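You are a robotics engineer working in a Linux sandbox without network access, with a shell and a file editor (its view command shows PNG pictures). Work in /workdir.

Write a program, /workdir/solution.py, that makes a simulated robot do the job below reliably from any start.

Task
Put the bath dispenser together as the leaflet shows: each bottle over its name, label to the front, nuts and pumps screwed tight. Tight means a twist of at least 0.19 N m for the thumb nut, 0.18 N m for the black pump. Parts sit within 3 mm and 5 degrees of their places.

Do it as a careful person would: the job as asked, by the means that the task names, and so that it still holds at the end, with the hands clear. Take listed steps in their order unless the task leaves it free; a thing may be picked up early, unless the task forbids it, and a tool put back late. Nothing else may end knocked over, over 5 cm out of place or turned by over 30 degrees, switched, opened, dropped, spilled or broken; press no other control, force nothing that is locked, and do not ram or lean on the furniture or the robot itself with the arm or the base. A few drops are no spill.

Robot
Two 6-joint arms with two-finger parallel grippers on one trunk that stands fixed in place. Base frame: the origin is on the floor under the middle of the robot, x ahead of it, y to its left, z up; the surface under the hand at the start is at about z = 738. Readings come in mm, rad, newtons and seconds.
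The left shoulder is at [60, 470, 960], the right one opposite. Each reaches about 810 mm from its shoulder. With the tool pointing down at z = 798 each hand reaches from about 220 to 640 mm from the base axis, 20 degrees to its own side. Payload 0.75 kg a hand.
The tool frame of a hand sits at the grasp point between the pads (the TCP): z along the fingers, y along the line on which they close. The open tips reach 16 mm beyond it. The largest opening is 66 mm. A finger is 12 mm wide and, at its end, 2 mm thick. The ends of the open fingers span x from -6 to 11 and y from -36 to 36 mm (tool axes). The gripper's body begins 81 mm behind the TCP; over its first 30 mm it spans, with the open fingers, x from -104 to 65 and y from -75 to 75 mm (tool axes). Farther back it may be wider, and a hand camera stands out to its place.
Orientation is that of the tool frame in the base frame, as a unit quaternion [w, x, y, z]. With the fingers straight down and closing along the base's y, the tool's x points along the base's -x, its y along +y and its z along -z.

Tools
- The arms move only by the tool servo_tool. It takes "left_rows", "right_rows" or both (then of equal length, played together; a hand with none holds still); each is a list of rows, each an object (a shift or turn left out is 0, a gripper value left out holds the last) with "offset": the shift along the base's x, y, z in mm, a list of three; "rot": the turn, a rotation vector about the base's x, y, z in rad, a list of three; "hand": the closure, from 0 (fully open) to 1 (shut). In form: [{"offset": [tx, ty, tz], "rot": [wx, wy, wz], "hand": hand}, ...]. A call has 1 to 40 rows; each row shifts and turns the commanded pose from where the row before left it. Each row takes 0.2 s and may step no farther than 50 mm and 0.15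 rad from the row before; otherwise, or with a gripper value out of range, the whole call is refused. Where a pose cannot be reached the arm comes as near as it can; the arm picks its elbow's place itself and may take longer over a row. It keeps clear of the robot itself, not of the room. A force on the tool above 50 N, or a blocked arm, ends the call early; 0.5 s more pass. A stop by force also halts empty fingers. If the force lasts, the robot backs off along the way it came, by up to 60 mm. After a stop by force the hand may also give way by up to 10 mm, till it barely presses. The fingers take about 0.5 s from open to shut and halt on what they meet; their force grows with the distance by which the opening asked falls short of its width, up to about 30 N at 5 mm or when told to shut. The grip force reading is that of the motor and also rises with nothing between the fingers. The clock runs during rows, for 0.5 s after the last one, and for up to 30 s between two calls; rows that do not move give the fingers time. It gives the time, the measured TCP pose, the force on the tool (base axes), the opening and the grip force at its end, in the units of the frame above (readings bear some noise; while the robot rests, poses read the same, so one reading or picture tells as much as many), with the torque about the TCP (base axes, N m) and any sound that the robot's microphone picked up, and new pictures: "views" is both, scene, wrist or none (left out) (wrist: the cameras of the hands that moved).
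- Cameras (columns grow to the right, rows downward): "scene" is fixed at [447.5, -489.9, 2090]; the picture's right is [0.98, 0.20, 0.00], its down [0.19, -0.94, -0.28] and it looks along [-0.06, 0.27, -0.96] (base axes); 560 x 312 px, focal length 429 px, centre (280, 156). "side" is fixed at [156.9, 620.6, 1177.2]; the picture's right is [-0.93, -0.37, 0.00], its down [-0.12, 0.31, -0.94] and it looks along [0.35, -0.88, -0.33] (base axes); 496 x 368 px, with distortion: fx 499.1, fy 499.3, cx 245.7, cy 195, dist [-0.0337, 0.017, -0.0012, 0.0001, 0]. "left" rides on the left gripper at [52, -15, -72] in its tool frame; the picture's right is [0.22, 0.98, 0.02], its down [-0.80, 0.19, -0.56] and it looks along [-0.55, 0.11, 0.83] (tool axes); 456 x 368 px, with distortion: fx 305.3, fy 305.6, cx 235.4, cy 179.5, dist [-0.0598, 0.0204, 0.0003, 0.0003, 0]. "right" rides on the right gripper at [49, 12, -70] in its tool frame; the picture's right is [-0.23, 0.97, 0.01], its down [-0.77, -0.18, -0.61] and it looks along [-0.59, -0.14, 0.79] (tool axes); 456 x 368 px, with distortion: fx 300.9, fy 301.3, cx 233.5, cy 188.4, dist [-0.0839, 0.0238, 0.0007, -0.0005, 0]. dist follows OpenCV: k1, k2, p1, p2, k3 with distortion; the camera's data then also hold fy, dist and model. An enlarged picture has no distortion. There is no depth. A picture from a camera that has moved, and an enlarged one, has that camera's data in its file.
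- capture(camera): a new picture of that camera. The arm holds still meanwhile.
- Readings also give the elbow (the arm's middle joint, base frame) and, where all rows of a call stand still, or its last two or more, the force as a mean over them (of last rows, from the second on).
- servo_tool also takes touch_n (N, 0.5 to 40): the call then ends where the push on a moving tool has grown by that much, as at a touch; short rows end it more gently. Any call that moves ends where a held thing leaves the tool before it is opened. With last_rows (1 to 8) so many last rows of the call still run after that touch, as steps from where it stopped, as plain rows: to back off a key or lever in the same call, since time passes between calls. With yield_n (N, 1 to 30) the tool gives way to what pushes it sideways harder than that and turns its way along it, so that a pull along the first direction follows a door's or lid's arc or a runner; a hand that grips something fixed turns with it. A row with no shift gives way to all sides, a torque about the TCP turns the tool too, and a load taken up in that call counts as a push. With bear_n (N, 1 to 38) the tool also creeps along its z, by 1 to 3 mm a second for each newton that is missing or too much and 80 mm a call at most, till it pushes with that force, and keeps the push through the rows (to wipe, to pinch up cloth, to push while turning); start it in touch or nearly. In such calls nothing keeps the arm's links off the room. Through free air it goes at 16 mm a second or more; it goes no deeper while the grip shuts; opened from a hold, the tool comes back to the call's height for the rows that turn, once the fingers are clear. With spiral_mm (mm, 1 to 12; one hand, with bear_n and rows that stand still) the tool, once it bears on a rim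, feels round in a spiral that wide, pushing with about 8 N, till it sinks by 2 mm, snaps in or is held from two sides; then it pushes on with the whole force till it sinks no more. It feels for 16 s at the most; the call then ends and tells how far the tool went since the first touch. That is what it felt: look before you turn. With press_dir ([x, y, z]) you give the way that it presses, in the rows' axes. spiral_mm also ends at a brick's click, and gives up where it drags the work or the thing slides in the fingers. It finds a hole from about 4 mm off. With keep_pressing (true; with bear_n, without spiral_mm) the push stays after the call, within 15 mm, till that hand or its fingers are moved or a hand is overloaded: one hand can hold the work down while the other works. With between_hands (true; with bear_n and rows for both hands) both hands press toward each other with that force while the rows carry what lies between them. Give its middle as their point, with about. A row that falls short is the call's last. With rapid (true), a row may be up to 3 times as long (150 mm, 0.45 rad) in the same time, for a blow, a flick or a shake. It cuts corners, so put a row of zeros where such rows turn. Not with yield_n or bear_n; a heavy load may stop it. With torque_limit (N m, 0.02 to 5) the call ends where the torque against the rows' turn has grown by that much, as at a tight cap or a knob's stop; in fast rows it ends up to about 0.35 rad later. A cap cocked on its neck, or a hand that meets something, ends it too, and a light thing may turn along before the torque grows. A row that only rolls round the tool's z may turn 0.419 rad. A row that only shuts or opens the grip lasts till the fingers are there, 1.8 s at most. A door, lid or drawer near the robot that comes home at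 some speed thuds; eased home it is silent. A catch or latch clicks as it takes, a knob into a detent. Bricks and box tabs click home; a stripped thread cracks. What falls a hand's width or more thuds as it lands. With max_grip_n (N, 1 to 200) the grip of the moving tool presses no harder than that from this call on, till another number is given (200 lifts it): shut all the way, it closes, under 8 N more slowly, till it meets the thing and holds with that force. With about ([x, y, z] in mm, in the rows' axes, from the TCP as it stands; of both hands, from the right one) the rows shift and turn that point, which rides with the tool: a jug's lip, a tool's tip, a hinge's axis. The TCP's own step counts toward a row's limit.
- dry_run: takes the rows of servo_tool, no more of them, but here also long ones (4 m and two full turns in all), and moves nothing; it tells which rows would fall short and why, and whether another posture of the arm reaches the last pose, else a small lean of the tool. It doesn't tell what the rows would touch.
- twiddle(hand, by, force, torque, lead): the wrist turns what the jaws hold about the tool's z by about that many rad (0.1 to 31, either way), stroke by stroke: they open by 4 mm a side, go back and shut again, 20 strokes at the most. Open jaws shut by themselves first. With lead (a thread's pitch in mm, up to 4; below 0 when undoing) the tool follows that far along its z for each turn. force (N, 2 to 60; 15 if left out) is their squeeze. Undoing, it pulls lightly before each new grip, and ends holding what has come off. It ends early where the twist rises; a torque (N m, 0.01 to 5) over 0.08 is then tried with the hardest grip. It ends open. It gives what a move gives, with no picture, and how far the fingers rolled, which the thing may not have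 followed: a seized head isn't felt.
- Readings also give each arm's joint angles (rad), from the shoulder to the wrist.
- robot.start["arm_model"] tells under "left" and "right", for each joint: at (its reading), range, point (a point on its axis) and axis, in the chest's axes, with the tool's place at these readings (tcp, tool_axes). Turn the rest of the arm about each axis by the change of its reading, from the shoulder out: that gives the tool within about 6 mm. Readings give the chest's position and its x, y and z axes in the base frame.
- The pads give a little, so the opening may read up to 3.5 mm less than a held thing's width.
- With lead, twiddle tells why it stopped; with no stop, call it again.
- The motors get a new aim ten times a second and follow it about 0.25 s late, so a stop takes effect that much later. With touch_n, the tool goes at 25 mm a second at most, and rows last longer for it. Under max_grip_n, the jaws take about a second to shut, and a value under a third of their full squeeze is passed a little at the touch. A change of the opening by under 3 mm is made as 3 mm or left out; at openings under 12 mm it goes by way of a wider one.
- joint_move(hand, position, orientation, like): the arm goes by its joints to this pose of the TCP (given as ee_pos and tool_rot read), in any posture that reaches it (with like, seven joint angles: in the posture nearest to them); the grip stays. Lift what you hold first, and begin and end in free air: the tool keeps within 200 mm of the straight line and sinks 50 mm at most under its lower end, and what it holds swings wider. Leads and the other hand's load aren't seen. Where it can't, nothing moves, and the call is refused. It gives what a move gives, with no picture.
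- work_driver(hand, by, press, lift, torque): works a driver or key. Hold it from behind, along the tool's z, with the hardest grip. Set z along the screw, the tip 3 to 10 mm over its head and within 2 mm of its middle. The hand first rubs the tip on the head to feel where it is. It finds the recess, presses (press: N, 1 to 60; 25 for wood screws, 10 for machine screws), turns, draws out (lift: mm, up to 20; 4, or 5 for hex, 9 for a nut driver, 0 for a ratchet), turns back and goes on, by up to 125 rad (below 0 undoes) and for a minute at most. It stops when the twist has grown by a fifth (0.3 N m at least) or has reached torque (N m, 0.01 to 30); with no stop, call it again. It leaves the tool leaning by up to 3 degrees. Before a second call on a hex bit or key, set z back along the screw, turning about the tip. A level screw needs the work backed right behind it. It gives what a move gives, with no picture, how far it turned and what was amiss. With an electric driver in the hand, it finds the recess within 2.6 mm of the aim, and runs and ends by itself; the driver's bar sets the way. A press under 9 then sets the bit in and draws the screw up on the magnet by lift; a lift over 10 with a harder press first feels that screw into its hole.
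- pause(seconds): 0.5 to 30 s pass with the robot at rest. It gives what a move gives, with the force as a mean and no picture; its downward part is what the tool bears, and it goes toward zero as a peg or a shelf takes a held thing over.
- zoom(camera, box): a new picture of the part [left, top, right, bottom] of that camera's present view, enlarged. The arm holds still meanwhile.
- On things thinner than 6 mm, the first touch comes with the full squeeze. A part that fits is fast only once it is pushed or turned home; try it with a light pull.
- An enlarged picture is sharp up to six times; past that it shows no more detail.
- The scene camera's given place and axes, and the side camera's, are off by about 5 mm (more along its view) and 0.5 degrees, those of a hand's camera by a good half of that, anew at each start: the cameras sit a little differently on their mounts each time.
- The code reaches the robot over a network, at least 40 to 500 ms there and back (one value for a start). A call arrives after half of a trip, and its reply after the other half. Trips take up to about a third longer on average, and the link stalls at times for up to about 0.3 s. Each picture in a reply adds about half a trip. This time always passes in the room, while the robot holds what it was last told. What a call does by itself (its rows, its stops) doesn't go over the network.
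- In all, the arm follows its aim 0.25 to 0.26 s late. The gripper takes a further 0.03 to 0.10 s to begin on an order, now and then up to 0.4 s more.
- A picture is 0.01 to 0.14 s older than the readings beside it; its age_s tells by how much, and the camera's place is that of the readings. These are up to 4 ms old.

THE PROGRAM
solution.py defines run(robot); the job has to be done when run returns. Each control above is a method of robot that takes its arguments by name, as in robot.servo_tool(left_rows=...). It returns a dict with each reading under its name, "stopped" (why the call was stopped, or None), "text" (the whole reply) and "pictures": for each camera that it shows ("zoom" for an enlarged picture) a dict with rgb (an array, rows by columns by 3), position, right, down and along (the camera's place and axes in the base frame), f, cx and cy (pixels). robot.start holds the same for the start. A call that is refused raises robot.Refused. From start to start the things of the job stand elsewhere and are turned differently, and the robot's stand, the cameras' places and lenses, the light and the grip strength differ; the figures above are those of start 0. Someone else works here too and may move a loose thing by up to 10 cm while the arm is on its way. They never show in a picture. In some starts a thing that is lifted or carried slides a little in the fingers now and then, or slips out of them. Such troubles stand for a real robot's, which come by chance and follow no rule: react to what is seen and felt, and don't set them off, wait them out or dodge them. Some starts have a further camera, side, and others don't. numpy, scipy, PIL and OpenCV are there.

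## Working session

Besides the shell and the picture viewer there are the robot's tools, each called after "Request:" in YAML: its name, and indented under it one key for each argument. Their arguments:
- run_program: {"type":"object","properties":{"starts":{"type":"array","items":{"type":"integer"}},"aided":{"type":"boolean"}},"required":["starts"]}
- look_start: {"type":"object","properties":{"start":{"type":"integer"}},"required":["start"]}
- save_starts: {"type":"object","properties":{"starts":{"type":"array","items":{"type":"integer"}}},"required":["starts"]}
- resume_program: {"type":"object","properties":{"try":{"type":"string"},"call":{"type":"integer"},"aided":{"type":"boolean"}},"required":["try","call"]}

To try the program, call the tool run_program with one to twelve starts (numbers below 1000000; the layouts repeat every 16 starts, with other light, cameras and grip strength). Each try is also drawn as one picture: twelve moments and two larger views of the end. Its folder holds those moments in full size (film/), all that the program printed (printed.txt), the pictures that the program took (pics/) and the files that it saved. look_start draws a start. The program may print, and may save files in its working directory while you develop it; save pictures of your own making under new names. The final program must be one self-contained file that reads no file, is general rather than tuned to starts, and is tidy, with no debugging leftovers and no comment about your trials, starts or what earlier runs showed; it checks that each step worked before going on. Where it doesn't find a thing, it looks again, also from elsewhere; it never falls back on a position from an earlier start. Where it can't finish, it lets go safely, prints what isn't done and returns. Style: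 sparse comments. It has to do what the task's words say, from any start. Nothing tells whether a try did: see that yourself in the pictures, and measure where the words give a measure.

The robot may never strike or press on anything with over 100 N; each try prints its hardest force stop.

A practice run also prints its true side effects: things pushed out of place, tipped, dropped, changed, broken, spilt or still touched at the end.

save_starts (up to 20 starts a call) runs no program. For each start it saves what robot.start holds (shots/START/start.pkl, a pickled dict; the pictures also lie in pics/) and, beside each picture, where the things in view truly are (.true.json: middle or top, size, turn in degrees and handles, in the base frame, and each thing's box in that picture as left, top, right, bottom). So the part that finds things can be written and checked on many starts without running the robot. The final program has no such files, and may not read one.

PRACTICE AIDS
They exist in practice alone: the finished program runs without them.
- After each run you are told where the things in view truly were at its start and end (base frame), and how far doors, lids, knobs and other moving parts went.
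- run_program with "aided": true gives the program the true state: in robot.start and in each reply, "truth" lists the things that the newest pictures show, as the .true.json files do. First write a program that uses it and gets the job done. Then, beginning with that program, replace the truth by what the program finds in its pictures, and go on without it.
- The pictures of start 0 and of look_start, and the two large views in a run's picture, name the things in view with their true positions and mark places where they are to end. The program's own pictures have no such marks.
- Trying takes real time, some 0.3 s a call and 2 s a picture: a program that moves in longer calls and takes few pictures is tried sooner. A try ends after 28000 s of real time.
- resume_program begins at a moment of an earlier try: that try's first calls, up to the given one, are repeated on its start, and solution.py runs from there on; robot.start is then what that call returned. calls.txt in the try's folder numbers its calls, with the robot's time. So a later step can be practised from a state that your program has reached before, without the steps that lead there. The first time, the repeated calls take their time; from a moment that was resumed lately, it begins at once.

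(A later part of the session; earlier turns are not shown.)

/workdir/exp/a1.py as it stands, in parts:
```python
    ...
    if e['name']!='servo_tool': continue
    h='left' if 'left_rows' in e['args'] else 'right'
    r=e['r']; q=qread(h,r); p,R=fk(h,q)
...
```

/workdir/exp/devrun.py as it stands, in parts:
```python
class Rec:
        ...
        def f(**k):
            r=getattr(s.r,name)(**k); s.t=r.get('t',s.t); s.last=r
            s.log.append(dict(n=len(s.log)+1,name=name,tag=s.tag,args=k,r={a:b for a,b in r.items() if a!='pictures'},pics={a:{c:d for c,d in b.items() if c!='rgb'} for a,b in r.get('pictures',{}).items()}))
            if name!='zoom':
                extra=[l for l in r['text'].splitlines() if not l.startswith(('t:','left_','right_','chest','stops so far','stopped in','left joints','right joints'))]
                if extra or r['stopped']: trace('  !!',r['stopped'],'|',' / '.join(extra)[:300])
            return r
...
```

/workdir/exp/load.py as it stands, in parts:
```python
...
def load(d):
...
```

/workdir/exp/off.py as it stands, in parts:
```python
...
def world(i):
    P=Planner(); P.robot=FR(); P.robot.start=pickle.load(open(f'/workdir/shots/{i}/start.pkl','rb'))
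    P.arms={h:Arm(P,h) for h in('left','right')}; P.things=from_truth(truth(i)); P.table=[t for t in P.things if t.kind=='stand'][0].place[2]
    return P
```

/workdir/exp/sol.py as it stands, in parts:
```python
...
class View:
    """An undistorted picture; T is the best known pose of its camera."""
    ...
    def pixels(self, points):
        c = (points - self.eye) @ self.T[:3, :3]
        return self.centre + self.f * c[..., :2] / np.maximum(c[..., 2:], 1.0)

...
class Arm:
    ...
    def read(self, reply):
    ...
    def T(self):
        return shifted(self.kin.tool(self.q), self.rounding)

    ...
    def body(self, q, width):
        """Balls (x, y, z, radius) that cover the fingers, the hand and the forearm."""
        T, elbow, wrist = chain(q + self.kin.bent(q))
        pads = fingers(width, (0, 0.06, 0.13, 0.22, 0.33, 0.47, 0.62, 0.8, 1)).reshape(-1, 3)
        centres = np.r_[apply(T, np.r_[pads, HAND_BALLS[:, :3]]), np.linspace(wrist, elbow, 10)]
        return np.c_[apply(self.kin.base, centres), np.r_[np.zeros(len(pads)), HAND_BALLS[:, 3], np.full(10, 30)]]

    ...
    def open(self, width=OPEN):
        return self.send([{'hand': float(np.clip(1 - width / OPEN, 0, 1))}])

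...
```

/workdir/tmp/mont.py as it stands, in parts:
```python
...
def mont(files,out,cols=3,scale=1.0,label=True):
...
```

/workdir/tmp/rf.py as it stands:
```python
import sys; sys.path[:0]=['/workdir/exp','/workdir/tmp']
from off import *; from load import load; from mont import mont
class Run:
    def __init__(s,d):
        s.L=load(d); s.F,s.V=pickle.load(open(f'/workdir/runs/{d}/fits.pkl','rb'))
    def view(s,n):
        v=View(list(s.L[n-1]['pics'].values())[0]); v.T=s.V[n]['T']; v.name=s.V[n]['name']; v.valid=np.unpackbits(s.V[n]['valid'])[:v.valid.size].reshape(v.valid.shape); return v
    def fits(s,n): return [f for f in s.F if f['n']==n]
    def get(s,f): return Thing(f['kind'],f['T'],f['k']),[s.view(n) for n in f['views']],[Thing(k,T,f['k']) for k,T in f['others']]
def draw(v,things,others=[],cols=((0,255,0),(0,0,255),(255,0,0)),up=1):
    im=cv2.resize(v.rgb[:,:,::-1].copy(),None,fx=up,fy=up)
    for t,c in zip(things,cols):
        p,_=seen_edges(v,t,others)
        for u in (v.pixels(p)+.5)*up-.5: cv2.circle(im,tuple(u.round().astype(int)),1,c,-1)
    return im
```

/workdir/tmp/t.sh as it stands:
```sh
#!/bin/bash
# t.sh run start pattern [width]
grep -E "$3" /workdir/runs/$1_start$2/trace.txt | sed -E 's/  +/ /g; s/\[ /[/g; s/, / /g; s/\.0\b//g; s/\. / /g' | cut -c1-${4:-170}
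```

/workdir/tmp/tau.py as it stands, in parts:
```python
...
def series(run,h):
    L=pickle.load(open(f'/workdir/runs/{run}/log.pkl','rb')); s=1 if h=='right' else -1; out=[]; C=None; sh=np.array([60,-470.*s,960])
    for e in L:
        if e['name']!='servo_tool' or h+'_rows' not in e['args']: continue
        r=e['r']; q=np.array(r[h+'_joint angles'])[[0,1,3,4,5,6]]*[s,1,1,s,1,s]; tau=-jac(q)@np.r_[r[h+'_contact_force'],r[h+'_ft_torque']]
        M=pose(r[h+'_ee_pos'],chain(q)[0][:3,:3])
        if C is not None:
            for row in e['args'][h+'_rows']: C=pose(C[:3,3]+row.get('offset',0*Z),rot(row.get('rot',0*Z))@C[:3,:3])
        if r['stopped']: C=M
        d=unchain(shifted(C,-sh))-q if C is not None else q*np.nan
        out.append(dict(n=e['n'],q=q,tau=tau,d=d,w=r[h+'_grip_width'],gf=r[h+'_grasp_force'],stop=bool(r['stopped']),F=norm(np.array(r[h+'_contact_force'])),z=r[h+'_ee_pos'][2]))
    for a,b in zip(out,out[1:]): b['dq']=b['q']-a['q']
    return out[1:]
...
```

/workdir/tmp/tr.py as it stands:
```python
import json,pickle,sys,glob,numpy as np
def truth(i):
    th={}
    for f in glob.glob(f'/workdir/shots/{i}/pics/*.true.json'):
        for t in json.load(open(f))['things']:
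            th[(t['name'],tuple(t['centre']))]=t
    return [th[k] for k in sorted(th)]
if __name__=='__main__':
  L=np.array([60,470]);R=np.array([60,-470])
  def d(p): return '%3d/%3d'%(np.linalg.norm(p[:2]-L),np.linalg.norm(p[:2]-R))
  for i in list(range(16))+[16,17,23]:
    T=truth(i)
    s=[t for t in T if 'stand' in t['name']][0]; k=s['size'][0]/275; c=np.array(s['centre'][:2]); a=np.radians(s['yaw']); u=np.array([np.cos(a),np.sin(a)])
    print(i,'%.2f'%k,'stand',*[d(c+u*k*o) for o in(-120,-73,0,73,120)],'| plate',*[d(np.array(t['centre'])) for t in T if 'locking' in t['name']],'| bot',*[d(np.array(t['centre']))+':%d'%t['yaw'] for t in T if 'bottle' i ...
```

```bash
cd /workdir && tmp/t.sh 022 28 "^3(39|4[0-9]) " 140 | grep -v " fit "; tmp/t.sh 022 2 "^160 " 140 | head -3; for s in 14 15 21 11; do echo "== $s"; tmp/t.sh 022 $s "LEG|DROP|TROUBLE |REFOUND|TRUE" 190 | grep -v "in carry" | sed -E 's/([0-9]{2,})\.[0-9]+/\1/g; s/^[0-9]+ [0-9]+ (REF|TRUE)/  \1/; s/ w [0-9]+ \[[^]]*\]//; s/ margin 8//' | cut -c1-110 | awk '!s[$0]++' | grep -v "tilt .0 0" | grep -v "slipped" | head -34; done
```

```text
339 560 locate bottle 0.67 [-1.9 0.6 -1.9 0.2 -0.1 0.4]
339 560 label 2 1 0.94
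339 560 label 3 1 0.41
339 560 LEG bottle left lean 45 w 46.4 [0.53 0 57 ] [396.36 62.76 767.4 ] [331.42 61.93 742.82] tilt [90 0.] margin 8
341 577 !! None | left hand out of reach approached as far as the arm can: row 40 (row 40: the arm would meet the robot's body; short by 10 
344 578 locate bottle 0.64 [0.1 0.1 -0.2 0.1 0.1 -0 ]
344 578 label 2 1 -0.1
344 578 label 3 1 -0.06
345 579 !! None | left hand out of reach approached as far as the arm can: row 1 (row 1: the arm would meet the robot's body; short by 6 mm 
347 579 locate bottle 0.64 [-0 -0 0 0 -0 -0.1]
347 579 label 2 1 0.51
347 579 label 3 1 -0.05
348 580 !! None | left hand out of reach approached as far as the arm can: row 1 (row 1: the arm would meet the robot's body; short by 4 mm 
348 580 settle 15.2 -49.4
349 581 !! None | left hand out of reach approached as far as the arm can: row 1 (row 1: the arm would meet the robot's body; short by 6 mm 
349 581 settle 15.2 -49.4
349 581 TROUBLE something is under the hand
160 381 fit bottle 0.42 214 [-0.1 0.1 0.2 -0.3 0.3 1.8]
160 381 locate bottle 0.4 LOST
160 381 TROUBLE the bottle is not where it was
== 14
120 183 DROP bottle 0.58 [413 111 35]
126 191 TROUBLE the bottle does not sit well in the fingers
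  REFOUND bottle 0.6 3 [508 209 801] 0 1.3
  TRUE ([506 215 798] 0 [735 860])
258 464 DROP bottle 0.64 [407 -24 161]
  REFOUND bottle 0.63 3 [398 3.69 801] 0 1.49
  TRUE ([390 7 798] 0 [735 860])
  REFOUND bottle 0.58 1 [398 3.91 804] 0 0
  REFOUND nut 0.53 1 [379 -7.95 730 ] 172 13
  TRUE ([432 -218 743] 180 [735 750])
323 647 TROUBLE the arm was stopped on its way
  REFOUND bottle 0.45 3 [390 9.13 801] 0 0
  TRUE ([390 10 798] 0 [735 860])
372 767 TROUBLE the arm was stopped on its way
  REFOUND bottle 0.61 1 [386 -10 807] 0 7.52
  TRUE ([377 -7 798] 0 [735 860])
  REFOUND bottle 0.61 1 [386 -10 812] 0 0
419 885 TROUBLE the arm was stopped on its way
== 15
  REFOUND bottle 0.46 3 [573 243 803] 0 1.64
  TRUE ([570 239 799] 0 [738 861])
135 196 DROP bottle 0.38 [535 258 156 ]
  REFOUND bottle 0.41 3 [530 260 803] 0 1.44
  TRUE ([532 254 799] 0 [738 861])
365 524 DROP plate 0.61 [565 110 171]
  REFOUND plate 0.44 3 [567 109 745] 3.91 1.75
  TRUE ([565 107 747] 3 [738 757])
389 580 LEG plate left lean 20 [566 109 743] [470 8.34 849] tilt [4 0.]
453 686 DROP nut 0.5 [414 -109 140]
  REFOUND nut 0.73 1 [423 -105 749 ] 101 2.19
  TRUE ([377 -99 749] 90 [733 765])
471 697 TROUBLE the nut is out of reach
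  REFOUND nut 0.44 3 [428 -110 746] 85 3.56
488 724 TROUBLE the nut is out of reach
  REFOUND nut 0.57 1 [427 -110 750] 85 0.22
503 741 TROUBLE the nut is out of reach
529 770 DROP nut 0.53 [491 -239 157]
  REFOUND nut 0.6 3 [492 -239 745 ] 0 0.03
  TRUE ([488 -241 745] 0 [738 752])
672 934 DROP pump 0.91 [463 -1.79 246]
  REFOUND pump 0.54 3 [721 16 755] 97 0.55
  TRUE ([742 -24 755] 98 [725 785])
694 991 TROUBLE the pump is out of reach
  REFOUND pump 0.49 3 [721 16 754] 97 0.57
716 1052 TROUBLE the pump is out of reach
  REFOUND pump 0.46 3 [721 16 754] 96 0.47
738 1112 TROUBLE the pump is out of reach
== 21
169 296 LEG bottle right lean 20 [449 -45 758] [453 -40 758] tilt [3 0.]
199 336 LEG bottle right lean 15 [447 -45 748] [452 -40 758] tilt [1 0.]
300 492 DROP bottle 0.76 [295 -0.01 139]
  REFOUND bottle 0.53 3 [381 6.08 800] 56 1.09
  TRUE ([383 10 799] 57 [745 853])
325 579 LEG bottle left lean 55 [325 0.99 764] [276 93 743] tilt [57 0.]
486 865 DROP plate 0.99 [305 -31 48]
  REFOUND plate 0.54 3 [304 -30 747] 0 0.62
  TRUE ([310 -30 748] 0 [746 750])
576 1065 DROP nut 0.51 [391 -198 165]
  REFOUND nut 0.6 3 [391 -198 752] 0 0.03
  TRUE ([396 -198 753] 0 [746 761])
651 1186 DROP nut 0.46 [450 -303 137]
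  REFOUND nut 0.66 1 [469 -182 864 ] 12 0
  TRUE ([454 -304 753] 0 [746 761])
669 1201 TROUBLE the nut is out of reach
  REFOUND nut 0.66 1 [468 -183 863] 18 0
680 1201 TROUBLE the nut is out of reach
  REFOUND nut 0.66 1 [469 -182 863] 13 0
691 1201 TROUBLE the nut is out of reach
716 1291 DROP pump 0.28 [358 -349 251]
  REFOUND pump 0.4 3 [439 -263 771] 94 1.51
  TRUE ([405 -256 773] 98 [738 808])
  REFOUND pump 0.3 3 [443 -267 840] 25 0.3
  TRUE ([405 -253 773] 98 [738 808])
  REFOUND pump 0.33 3 [440 -264 767] 95 4.14
  TRUE ([404 -249 773] 98 [737 808])
  REFOUND pump 0.5 3 [402 -403 865] 0 0
  TRUE ([404 -407 823] 0 [762 885])
759 1442 TROUBLE the pump is not where it was
  REFOUND pump 0.6 3 [440 -262 759] 97 0.57
780 1486 LEG pump right lean 135 [420 -256 762 ] [359 102 760 ] tilt [98 90.]
793 1533 TROUBLE something is under the hand
  REFOUND pump 0.6 3 [440 -261 758] 97 2.63
== 11
120 169 DROP bottle 0.78 [506 38 111]
  REFOUND bottle 0.44 3 [500 47 842] 0 1.95
  TRUE ([505 47 839] 0 [773 905])
170 274 LEG bottle left lean 40 [340 -18 732] [527 22 746] tilt [1 0.]
226 351 DROP bottle 0.64 [414 66 65]
  REFOUND bottle 0.59 3 [400 55 802] 0 1.48
  TRUE ([405 57 800] 0 [734 866])
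437 687 DROP plate 0.1 [604 -137 62]
  REFOUND plate 0.62 3 [603 -137 746] 1.21 2.36
  TRUE ([604 -136 748] 0 [746 751])
461 744 LEG plate right lean 0 [603 -138 743] [350 -0.25 732] tilt [1 0.]
558 905 DROP nut 0.82 [370 -13 67]
  REFOUND nut 0.7 3 [366 -15 740] 0 0.09
  TRUE ([367 -14 742] 0 [734 750])
586 953 TROUBLE the nut is not where it was
  REFOUND nut 0.68 3 [446 -6.84 740] 0 0.1
  TRUE ([447 -5 742] 0 [734 750])
661 1083 DROP nut 0.9 [495 -175 167]
  REFOUND nut 0.69 3 [386 -237 740] 0 0.03
  TRUE ([388 -235 742] 0 [734 750])
796 1264 DROP pump 0.02 [410 -333 219]
  REFOUND pump 0.64 3 [409 -336 858] 0 0
  TRUE ([410 -339 815] 0 [751 879])
892 1397 DROP pump 0.13 [479 -359 236]
  REFOUND pump 0.69 3 [479 -361 858 ] 0 0
  TRUE ([480 -364 815] 0 [751 879])
```

```bash
cd /workdir && python3 - <<'E'
import sys; sys.path[:0]=['exp','tmp']
from off import *
import glob
for d in sorted(glob.glob('runs/02[2]_*')+glob.glob('runs/019_*')):
    if not os.path.exists(d+'/log.pkl'): continue
    L=pickle.load(open(d+'/log.pkl','rb')); P=world(0); n=0
    for e in L:
        t=e['r'].get('text','')
        if 'out of reach' in t:
            h='left' if 'left_rows' in e['args'] else 'right'; a=P.arms[h]; a.read(e['r']); b=a.body(a.q,a.width); n+=1
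            if n>2: continue
            dist=np.hypot(np.maximum(b[:,0]-200,0),np.maximum(b[:,2]-833,0))-b[:,3]; i=dist.argmin()
            print(d,e['n'],h,a.T[:3,3].round(),a.T[:3,2].round(2),a.T[:3,0].round(2),round(dist[i]),b[i].round(),t[t.index('out of reach')+48:][:90].split('\n')[0])
E
python3 - <<'E'
import sys; sys.path[:0]=['/workdir/exp','/workdir/tmp']
from off import *; from mont import mont
ims=[]
for i,c in ((2,'scene'),(15,'scene'),(7,'side'),(4,'side')):
    v=View(pickle.load(open(f'/workdir/shots/{i}/start.pkl','rb'))['pictures'][c]); im=cv2.convertScaleAbs(v.rgb[:,:,::-1],alpha=1.6)
    for y in range(-600,601,40): cv2.circle(im,tuple(v.pixels(np.array([200,y,833.])).round().astype(int)),1,(0,255,0),-1)
    ims.append(im)
mont(ims,'/workdir/tmp/m.png',2,1.2)
E
```

```text
runs/022_start21 346 left [273.  75. 810.] [ 0.49  0.66 -0.57] [-0.32 -0.47 -0.82] -10 [204.   4. 809.  14.] row 2 (row 2: the arm would meet the robot's body; short by 4.0 mm and 0.0 rad)
runs/022_start28 341 left [318.  20. 833.] [ 0.62  0.35 -0.71] [0.6  0.38 0.71] 1 [185. -46. 850.  16.] row 40 (row 40: the arm would meet the robot's body; short by 10.0 mm and 0.0 rad)
runs/022_start28 345 left [318.  20. 833.] [ 0.62  0.35 -0.71] [0.6  0.38 0.71] 1 [185. -46. 850.  16.] row 1 (row 1: the arm would meet the robot's body; short by 6.0 mm and 0.0 rad)
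runs/022_start4 222 left [306. 111. 834.] [ 0.57  0.38 -0.73] [0.58 0.44 0.68] 8 [178.  36. 857.  16.] row 38 (row 38: the arm would meet the robot's body; short by 10.0 mm and 0.0 rad)
runs/022_start4 226 left [306. 112. 833.] [ 0.57  0.38 -0.73] [0.58 0.44 0.68] 7 [178.  36. 856.  16.] row 2 (row 2: the arm would meet the robot's body; short by 7.0 mm and 0.0 rad)
runs/022_start6 357 left [329. -66. 831.] [ 0.68 -0.17 -0.72] [ 0.69 -0.18  0.7 ] 2 [183. -40. 851.  16.] row 6 (row 6: the arm would meet the robot's body; short by 13.0 mm and 0.0 rad)
runs/022_start6 360 left [329. -66. 831.] [ 0.68 -0.17 -0.72] [ 0.69 -0.18  0.7 ] 2 [183. -40. 851.  16.] row 3 (row 3: the arm would meet the robot's body; short by 3.0 mm and 0.035 rad)
```

View /workdir/tmp/m.png

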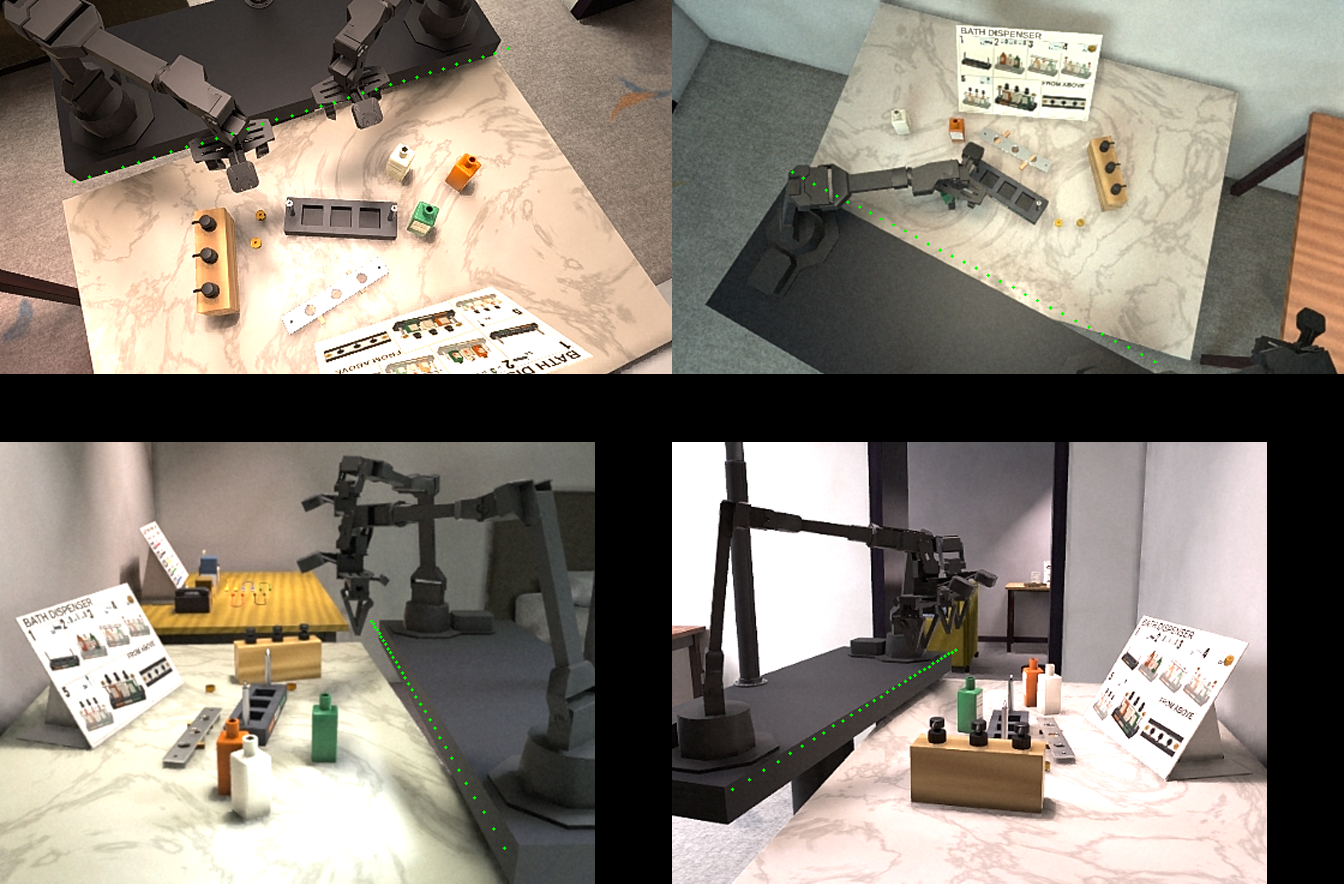

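```bash
cd /workdir && tmp/t.sh 022 21 "LEG|PECK|SEATED|gripped|locate|check bottle|face|HAUL" 130 | awk '$1>=130 && $1<=235' | head -50
```

```text
130 232 SEATED bottle [0.9 1.3 -0.1 0.3 0.1 -0.8]
135 236 locate bottle 0.64 [0.9 0.7 0.1 0.3 0.1 -0.5]
135 236 LEG bottle right lean 5 w 47.35 [0 0 81.12] [309.14 -34.39 744.03] [453.47 -40.06 758.62] tilt [0 0.] margin 8
140 255 locate bottle 0.56 [0.4 0.3 0.1 -0 -0 -0.9]
143 258 locate bottle 0.54 [0.2 0 0.1 -0 -0 -0.5]
146 264 gripped bottle 45.4 47.35 [-0.2 -0.5 0.6 0.2 -0.1 0.1]
149 266 locate bottle 0.53 [-0.5 0.5 0.2 -0.1 -0.6 0.1]
152 273 locate bottle 0.61 [0.2 -0.3 -0.4 -0.3 -0.4 0.1]
154 273 locate stand 0.71 [0.1 -0 -0 0 0 -0 ]
162 287 PECK bottle 25.2 [0 0.] True [0.5 -0.8 -8 -2 -1.2 -0.3]
164 291 SEATED bottle [1.4 -1.8 -0.5 -1.9 -1.5 -0.1]
169 296 locate bottle 0.57 [4.4 -5.1 -0.5 -2 -1.6 2.9]
169 296 LEG bottle right lean 20 w 47.35 [0 0 82.36] [449.15 -45.26 758.12] [453.51 -40.11 758.59] tilt [3 0.] margin 8
173 302 locate bottle 0.45 [-1.7 3 0.9 2 1 -2.3]
176 305 locate bottle 0.47 [0.3 0.3 -0.4 -0.1 -0.2 -0.6]
179 310 gripped bottle 45.6 47.35 [-0 0.2 -0.5 -0.1 0.1 0.5]
182 313 locate bottle 0.55 [-2.2 1 -11.8 0.3 0.2 0 ]
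185 318 locate bottle 0.53 [-3.1 1 1.1 0.6 1.5 -0.2]
187 318 locate stand 0.65 [0.5 -0.7 0.1 0 0 0.3]
190 325 PECK bottle 25.2 [0 0.] True [0.1 -0.4 -6.8 -0.4 -0.2 -0.1]
194 331 SEATED bottle [-1.1 -3.7 -10.3 -0.8 -0.1 0.1]
199 336 locate bottle 0.49 [4 -6.2 -10.3 -0.9 -0.2 5.3]
199 336 LEG bottle right lean 15 w 47.35 [0 0 81.98] [447.03 -45.61 748.34] [452.47 -40.74 758.66] tilt [1 0.] margin 8
203 341 locate bottle 0.46 [-1.1 0.7 -0.7 0.4 0.7 0.1]
206 344 locate bottle 0.46 [0.8 0.7 3.8 0.3 -0.9 -1.3]
209 349 gripped bottle 45.8 47.35 [-0.1 -0.4 -0.3 0.1 0.2 0.1]
212 352 locate bottle 0.52 [0.1 -0.8 0.6 -0.7 -1.9 0.2]
215 357 locate bottle 0.52 [-0.6 0.4 0.1 0.1 0.5 -0 ]
217 357 locate stand 0.7 [0.9 -2 0 0 -0 0.8]
220 364 PECK bottle 25.2 [0 0.] True [1.8 -2.2 -5.5 -0.3 -0.3 -0 ]
224 371 SEATED bottle [0.5 -1.4 -6.1 -0.3 -0.2 1.2]
229 376 locate bottle 0.5 [1.6 -1.7 -6 -0.5 -0.2 1.8]
229 376 LEG bottle right lean 15 w 47.35 [0 0 81.98] [448.29 -43.94 752.63] [449.72 -42.08 758.68] tilt [0 0.] margin 8
233 380 locate bottle 0.45 [-0.3 0.2 0 0 0 -0.2]
```

```bash
cd /workdir && tmp/t.sh 022 21 "." 130 | awk '$1>=154 && $1<=169' | grep -v label; cat > tmp/show.py <<'E'
import sys; sys.path[:0]=['/workdir/exp','/workdir/tmp']
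from rf import *
R=Run(sys.argv[1]); ims=[]
for n in sys.argv[3:]:
    F=R.fits(int(n)); f=max(F,key=lambda f:f['r'][0]+.02*(f is F[0])); t,V,o=R.get(f)
    for v in V: ims.append(draw(v,[t],o))
mont(ims,'/workdir/tmp/m.png',4,float(sys.argv[2]))
E
python3 tmp/show.py 022_start21 .8 169 182 199 206
```

```text
154 273 fit stand 0.71 653 [0.1 -0 -0 0 0 -0 ]
154 273 locate stand 0.71 [0.1 -0 -0 0 0 -0 ]
154 273 settle 4.5 -8.1
155 277 settle 1.9 5.9
156 279 settle 2.5 -3.3
157 280 settle 2 1.4
158 282 settle 2.5 -1.1
159 283 settle 0.5 0
160 285 lower 4 owed 2 [3.7 2.9 1.7]
161 286 lower 1.4 owed 4.9 [-14.4 -13.8 0 ]
162 287 lower -4 owed 3.5 [-15 -14.8 -2.6]
162 287 PECK bottle 25.2 [0 0.] True [0.5 -0.8 -8 -2 -1.2 -0.3]
164 291 lower 11.4 owed 6.3 [-6.3 -6 -1.7]
164 291 SEATED bottle [1.4 -1.8 -0.5 -1.9 -1.5 -0.1]
169 296 fit bottle 0.52 222 [1.6 -1.9 0.1 0 -0 -0.8]
169 296 fit bottle 0.57 220 [4.4 -5.1 -0.5 -2 -1.6 2.9]
169 296 locate bottle 0.57 [4.4 -5.1 -0.5 -2 -1.6 2.9]
169 296 LEG bottle right lean 20 w 47.35 [0 0 82.36] [449.15 -45.26 758.12] [453.51 -40.11 758.59] tilt [3 0.] margin 8
```

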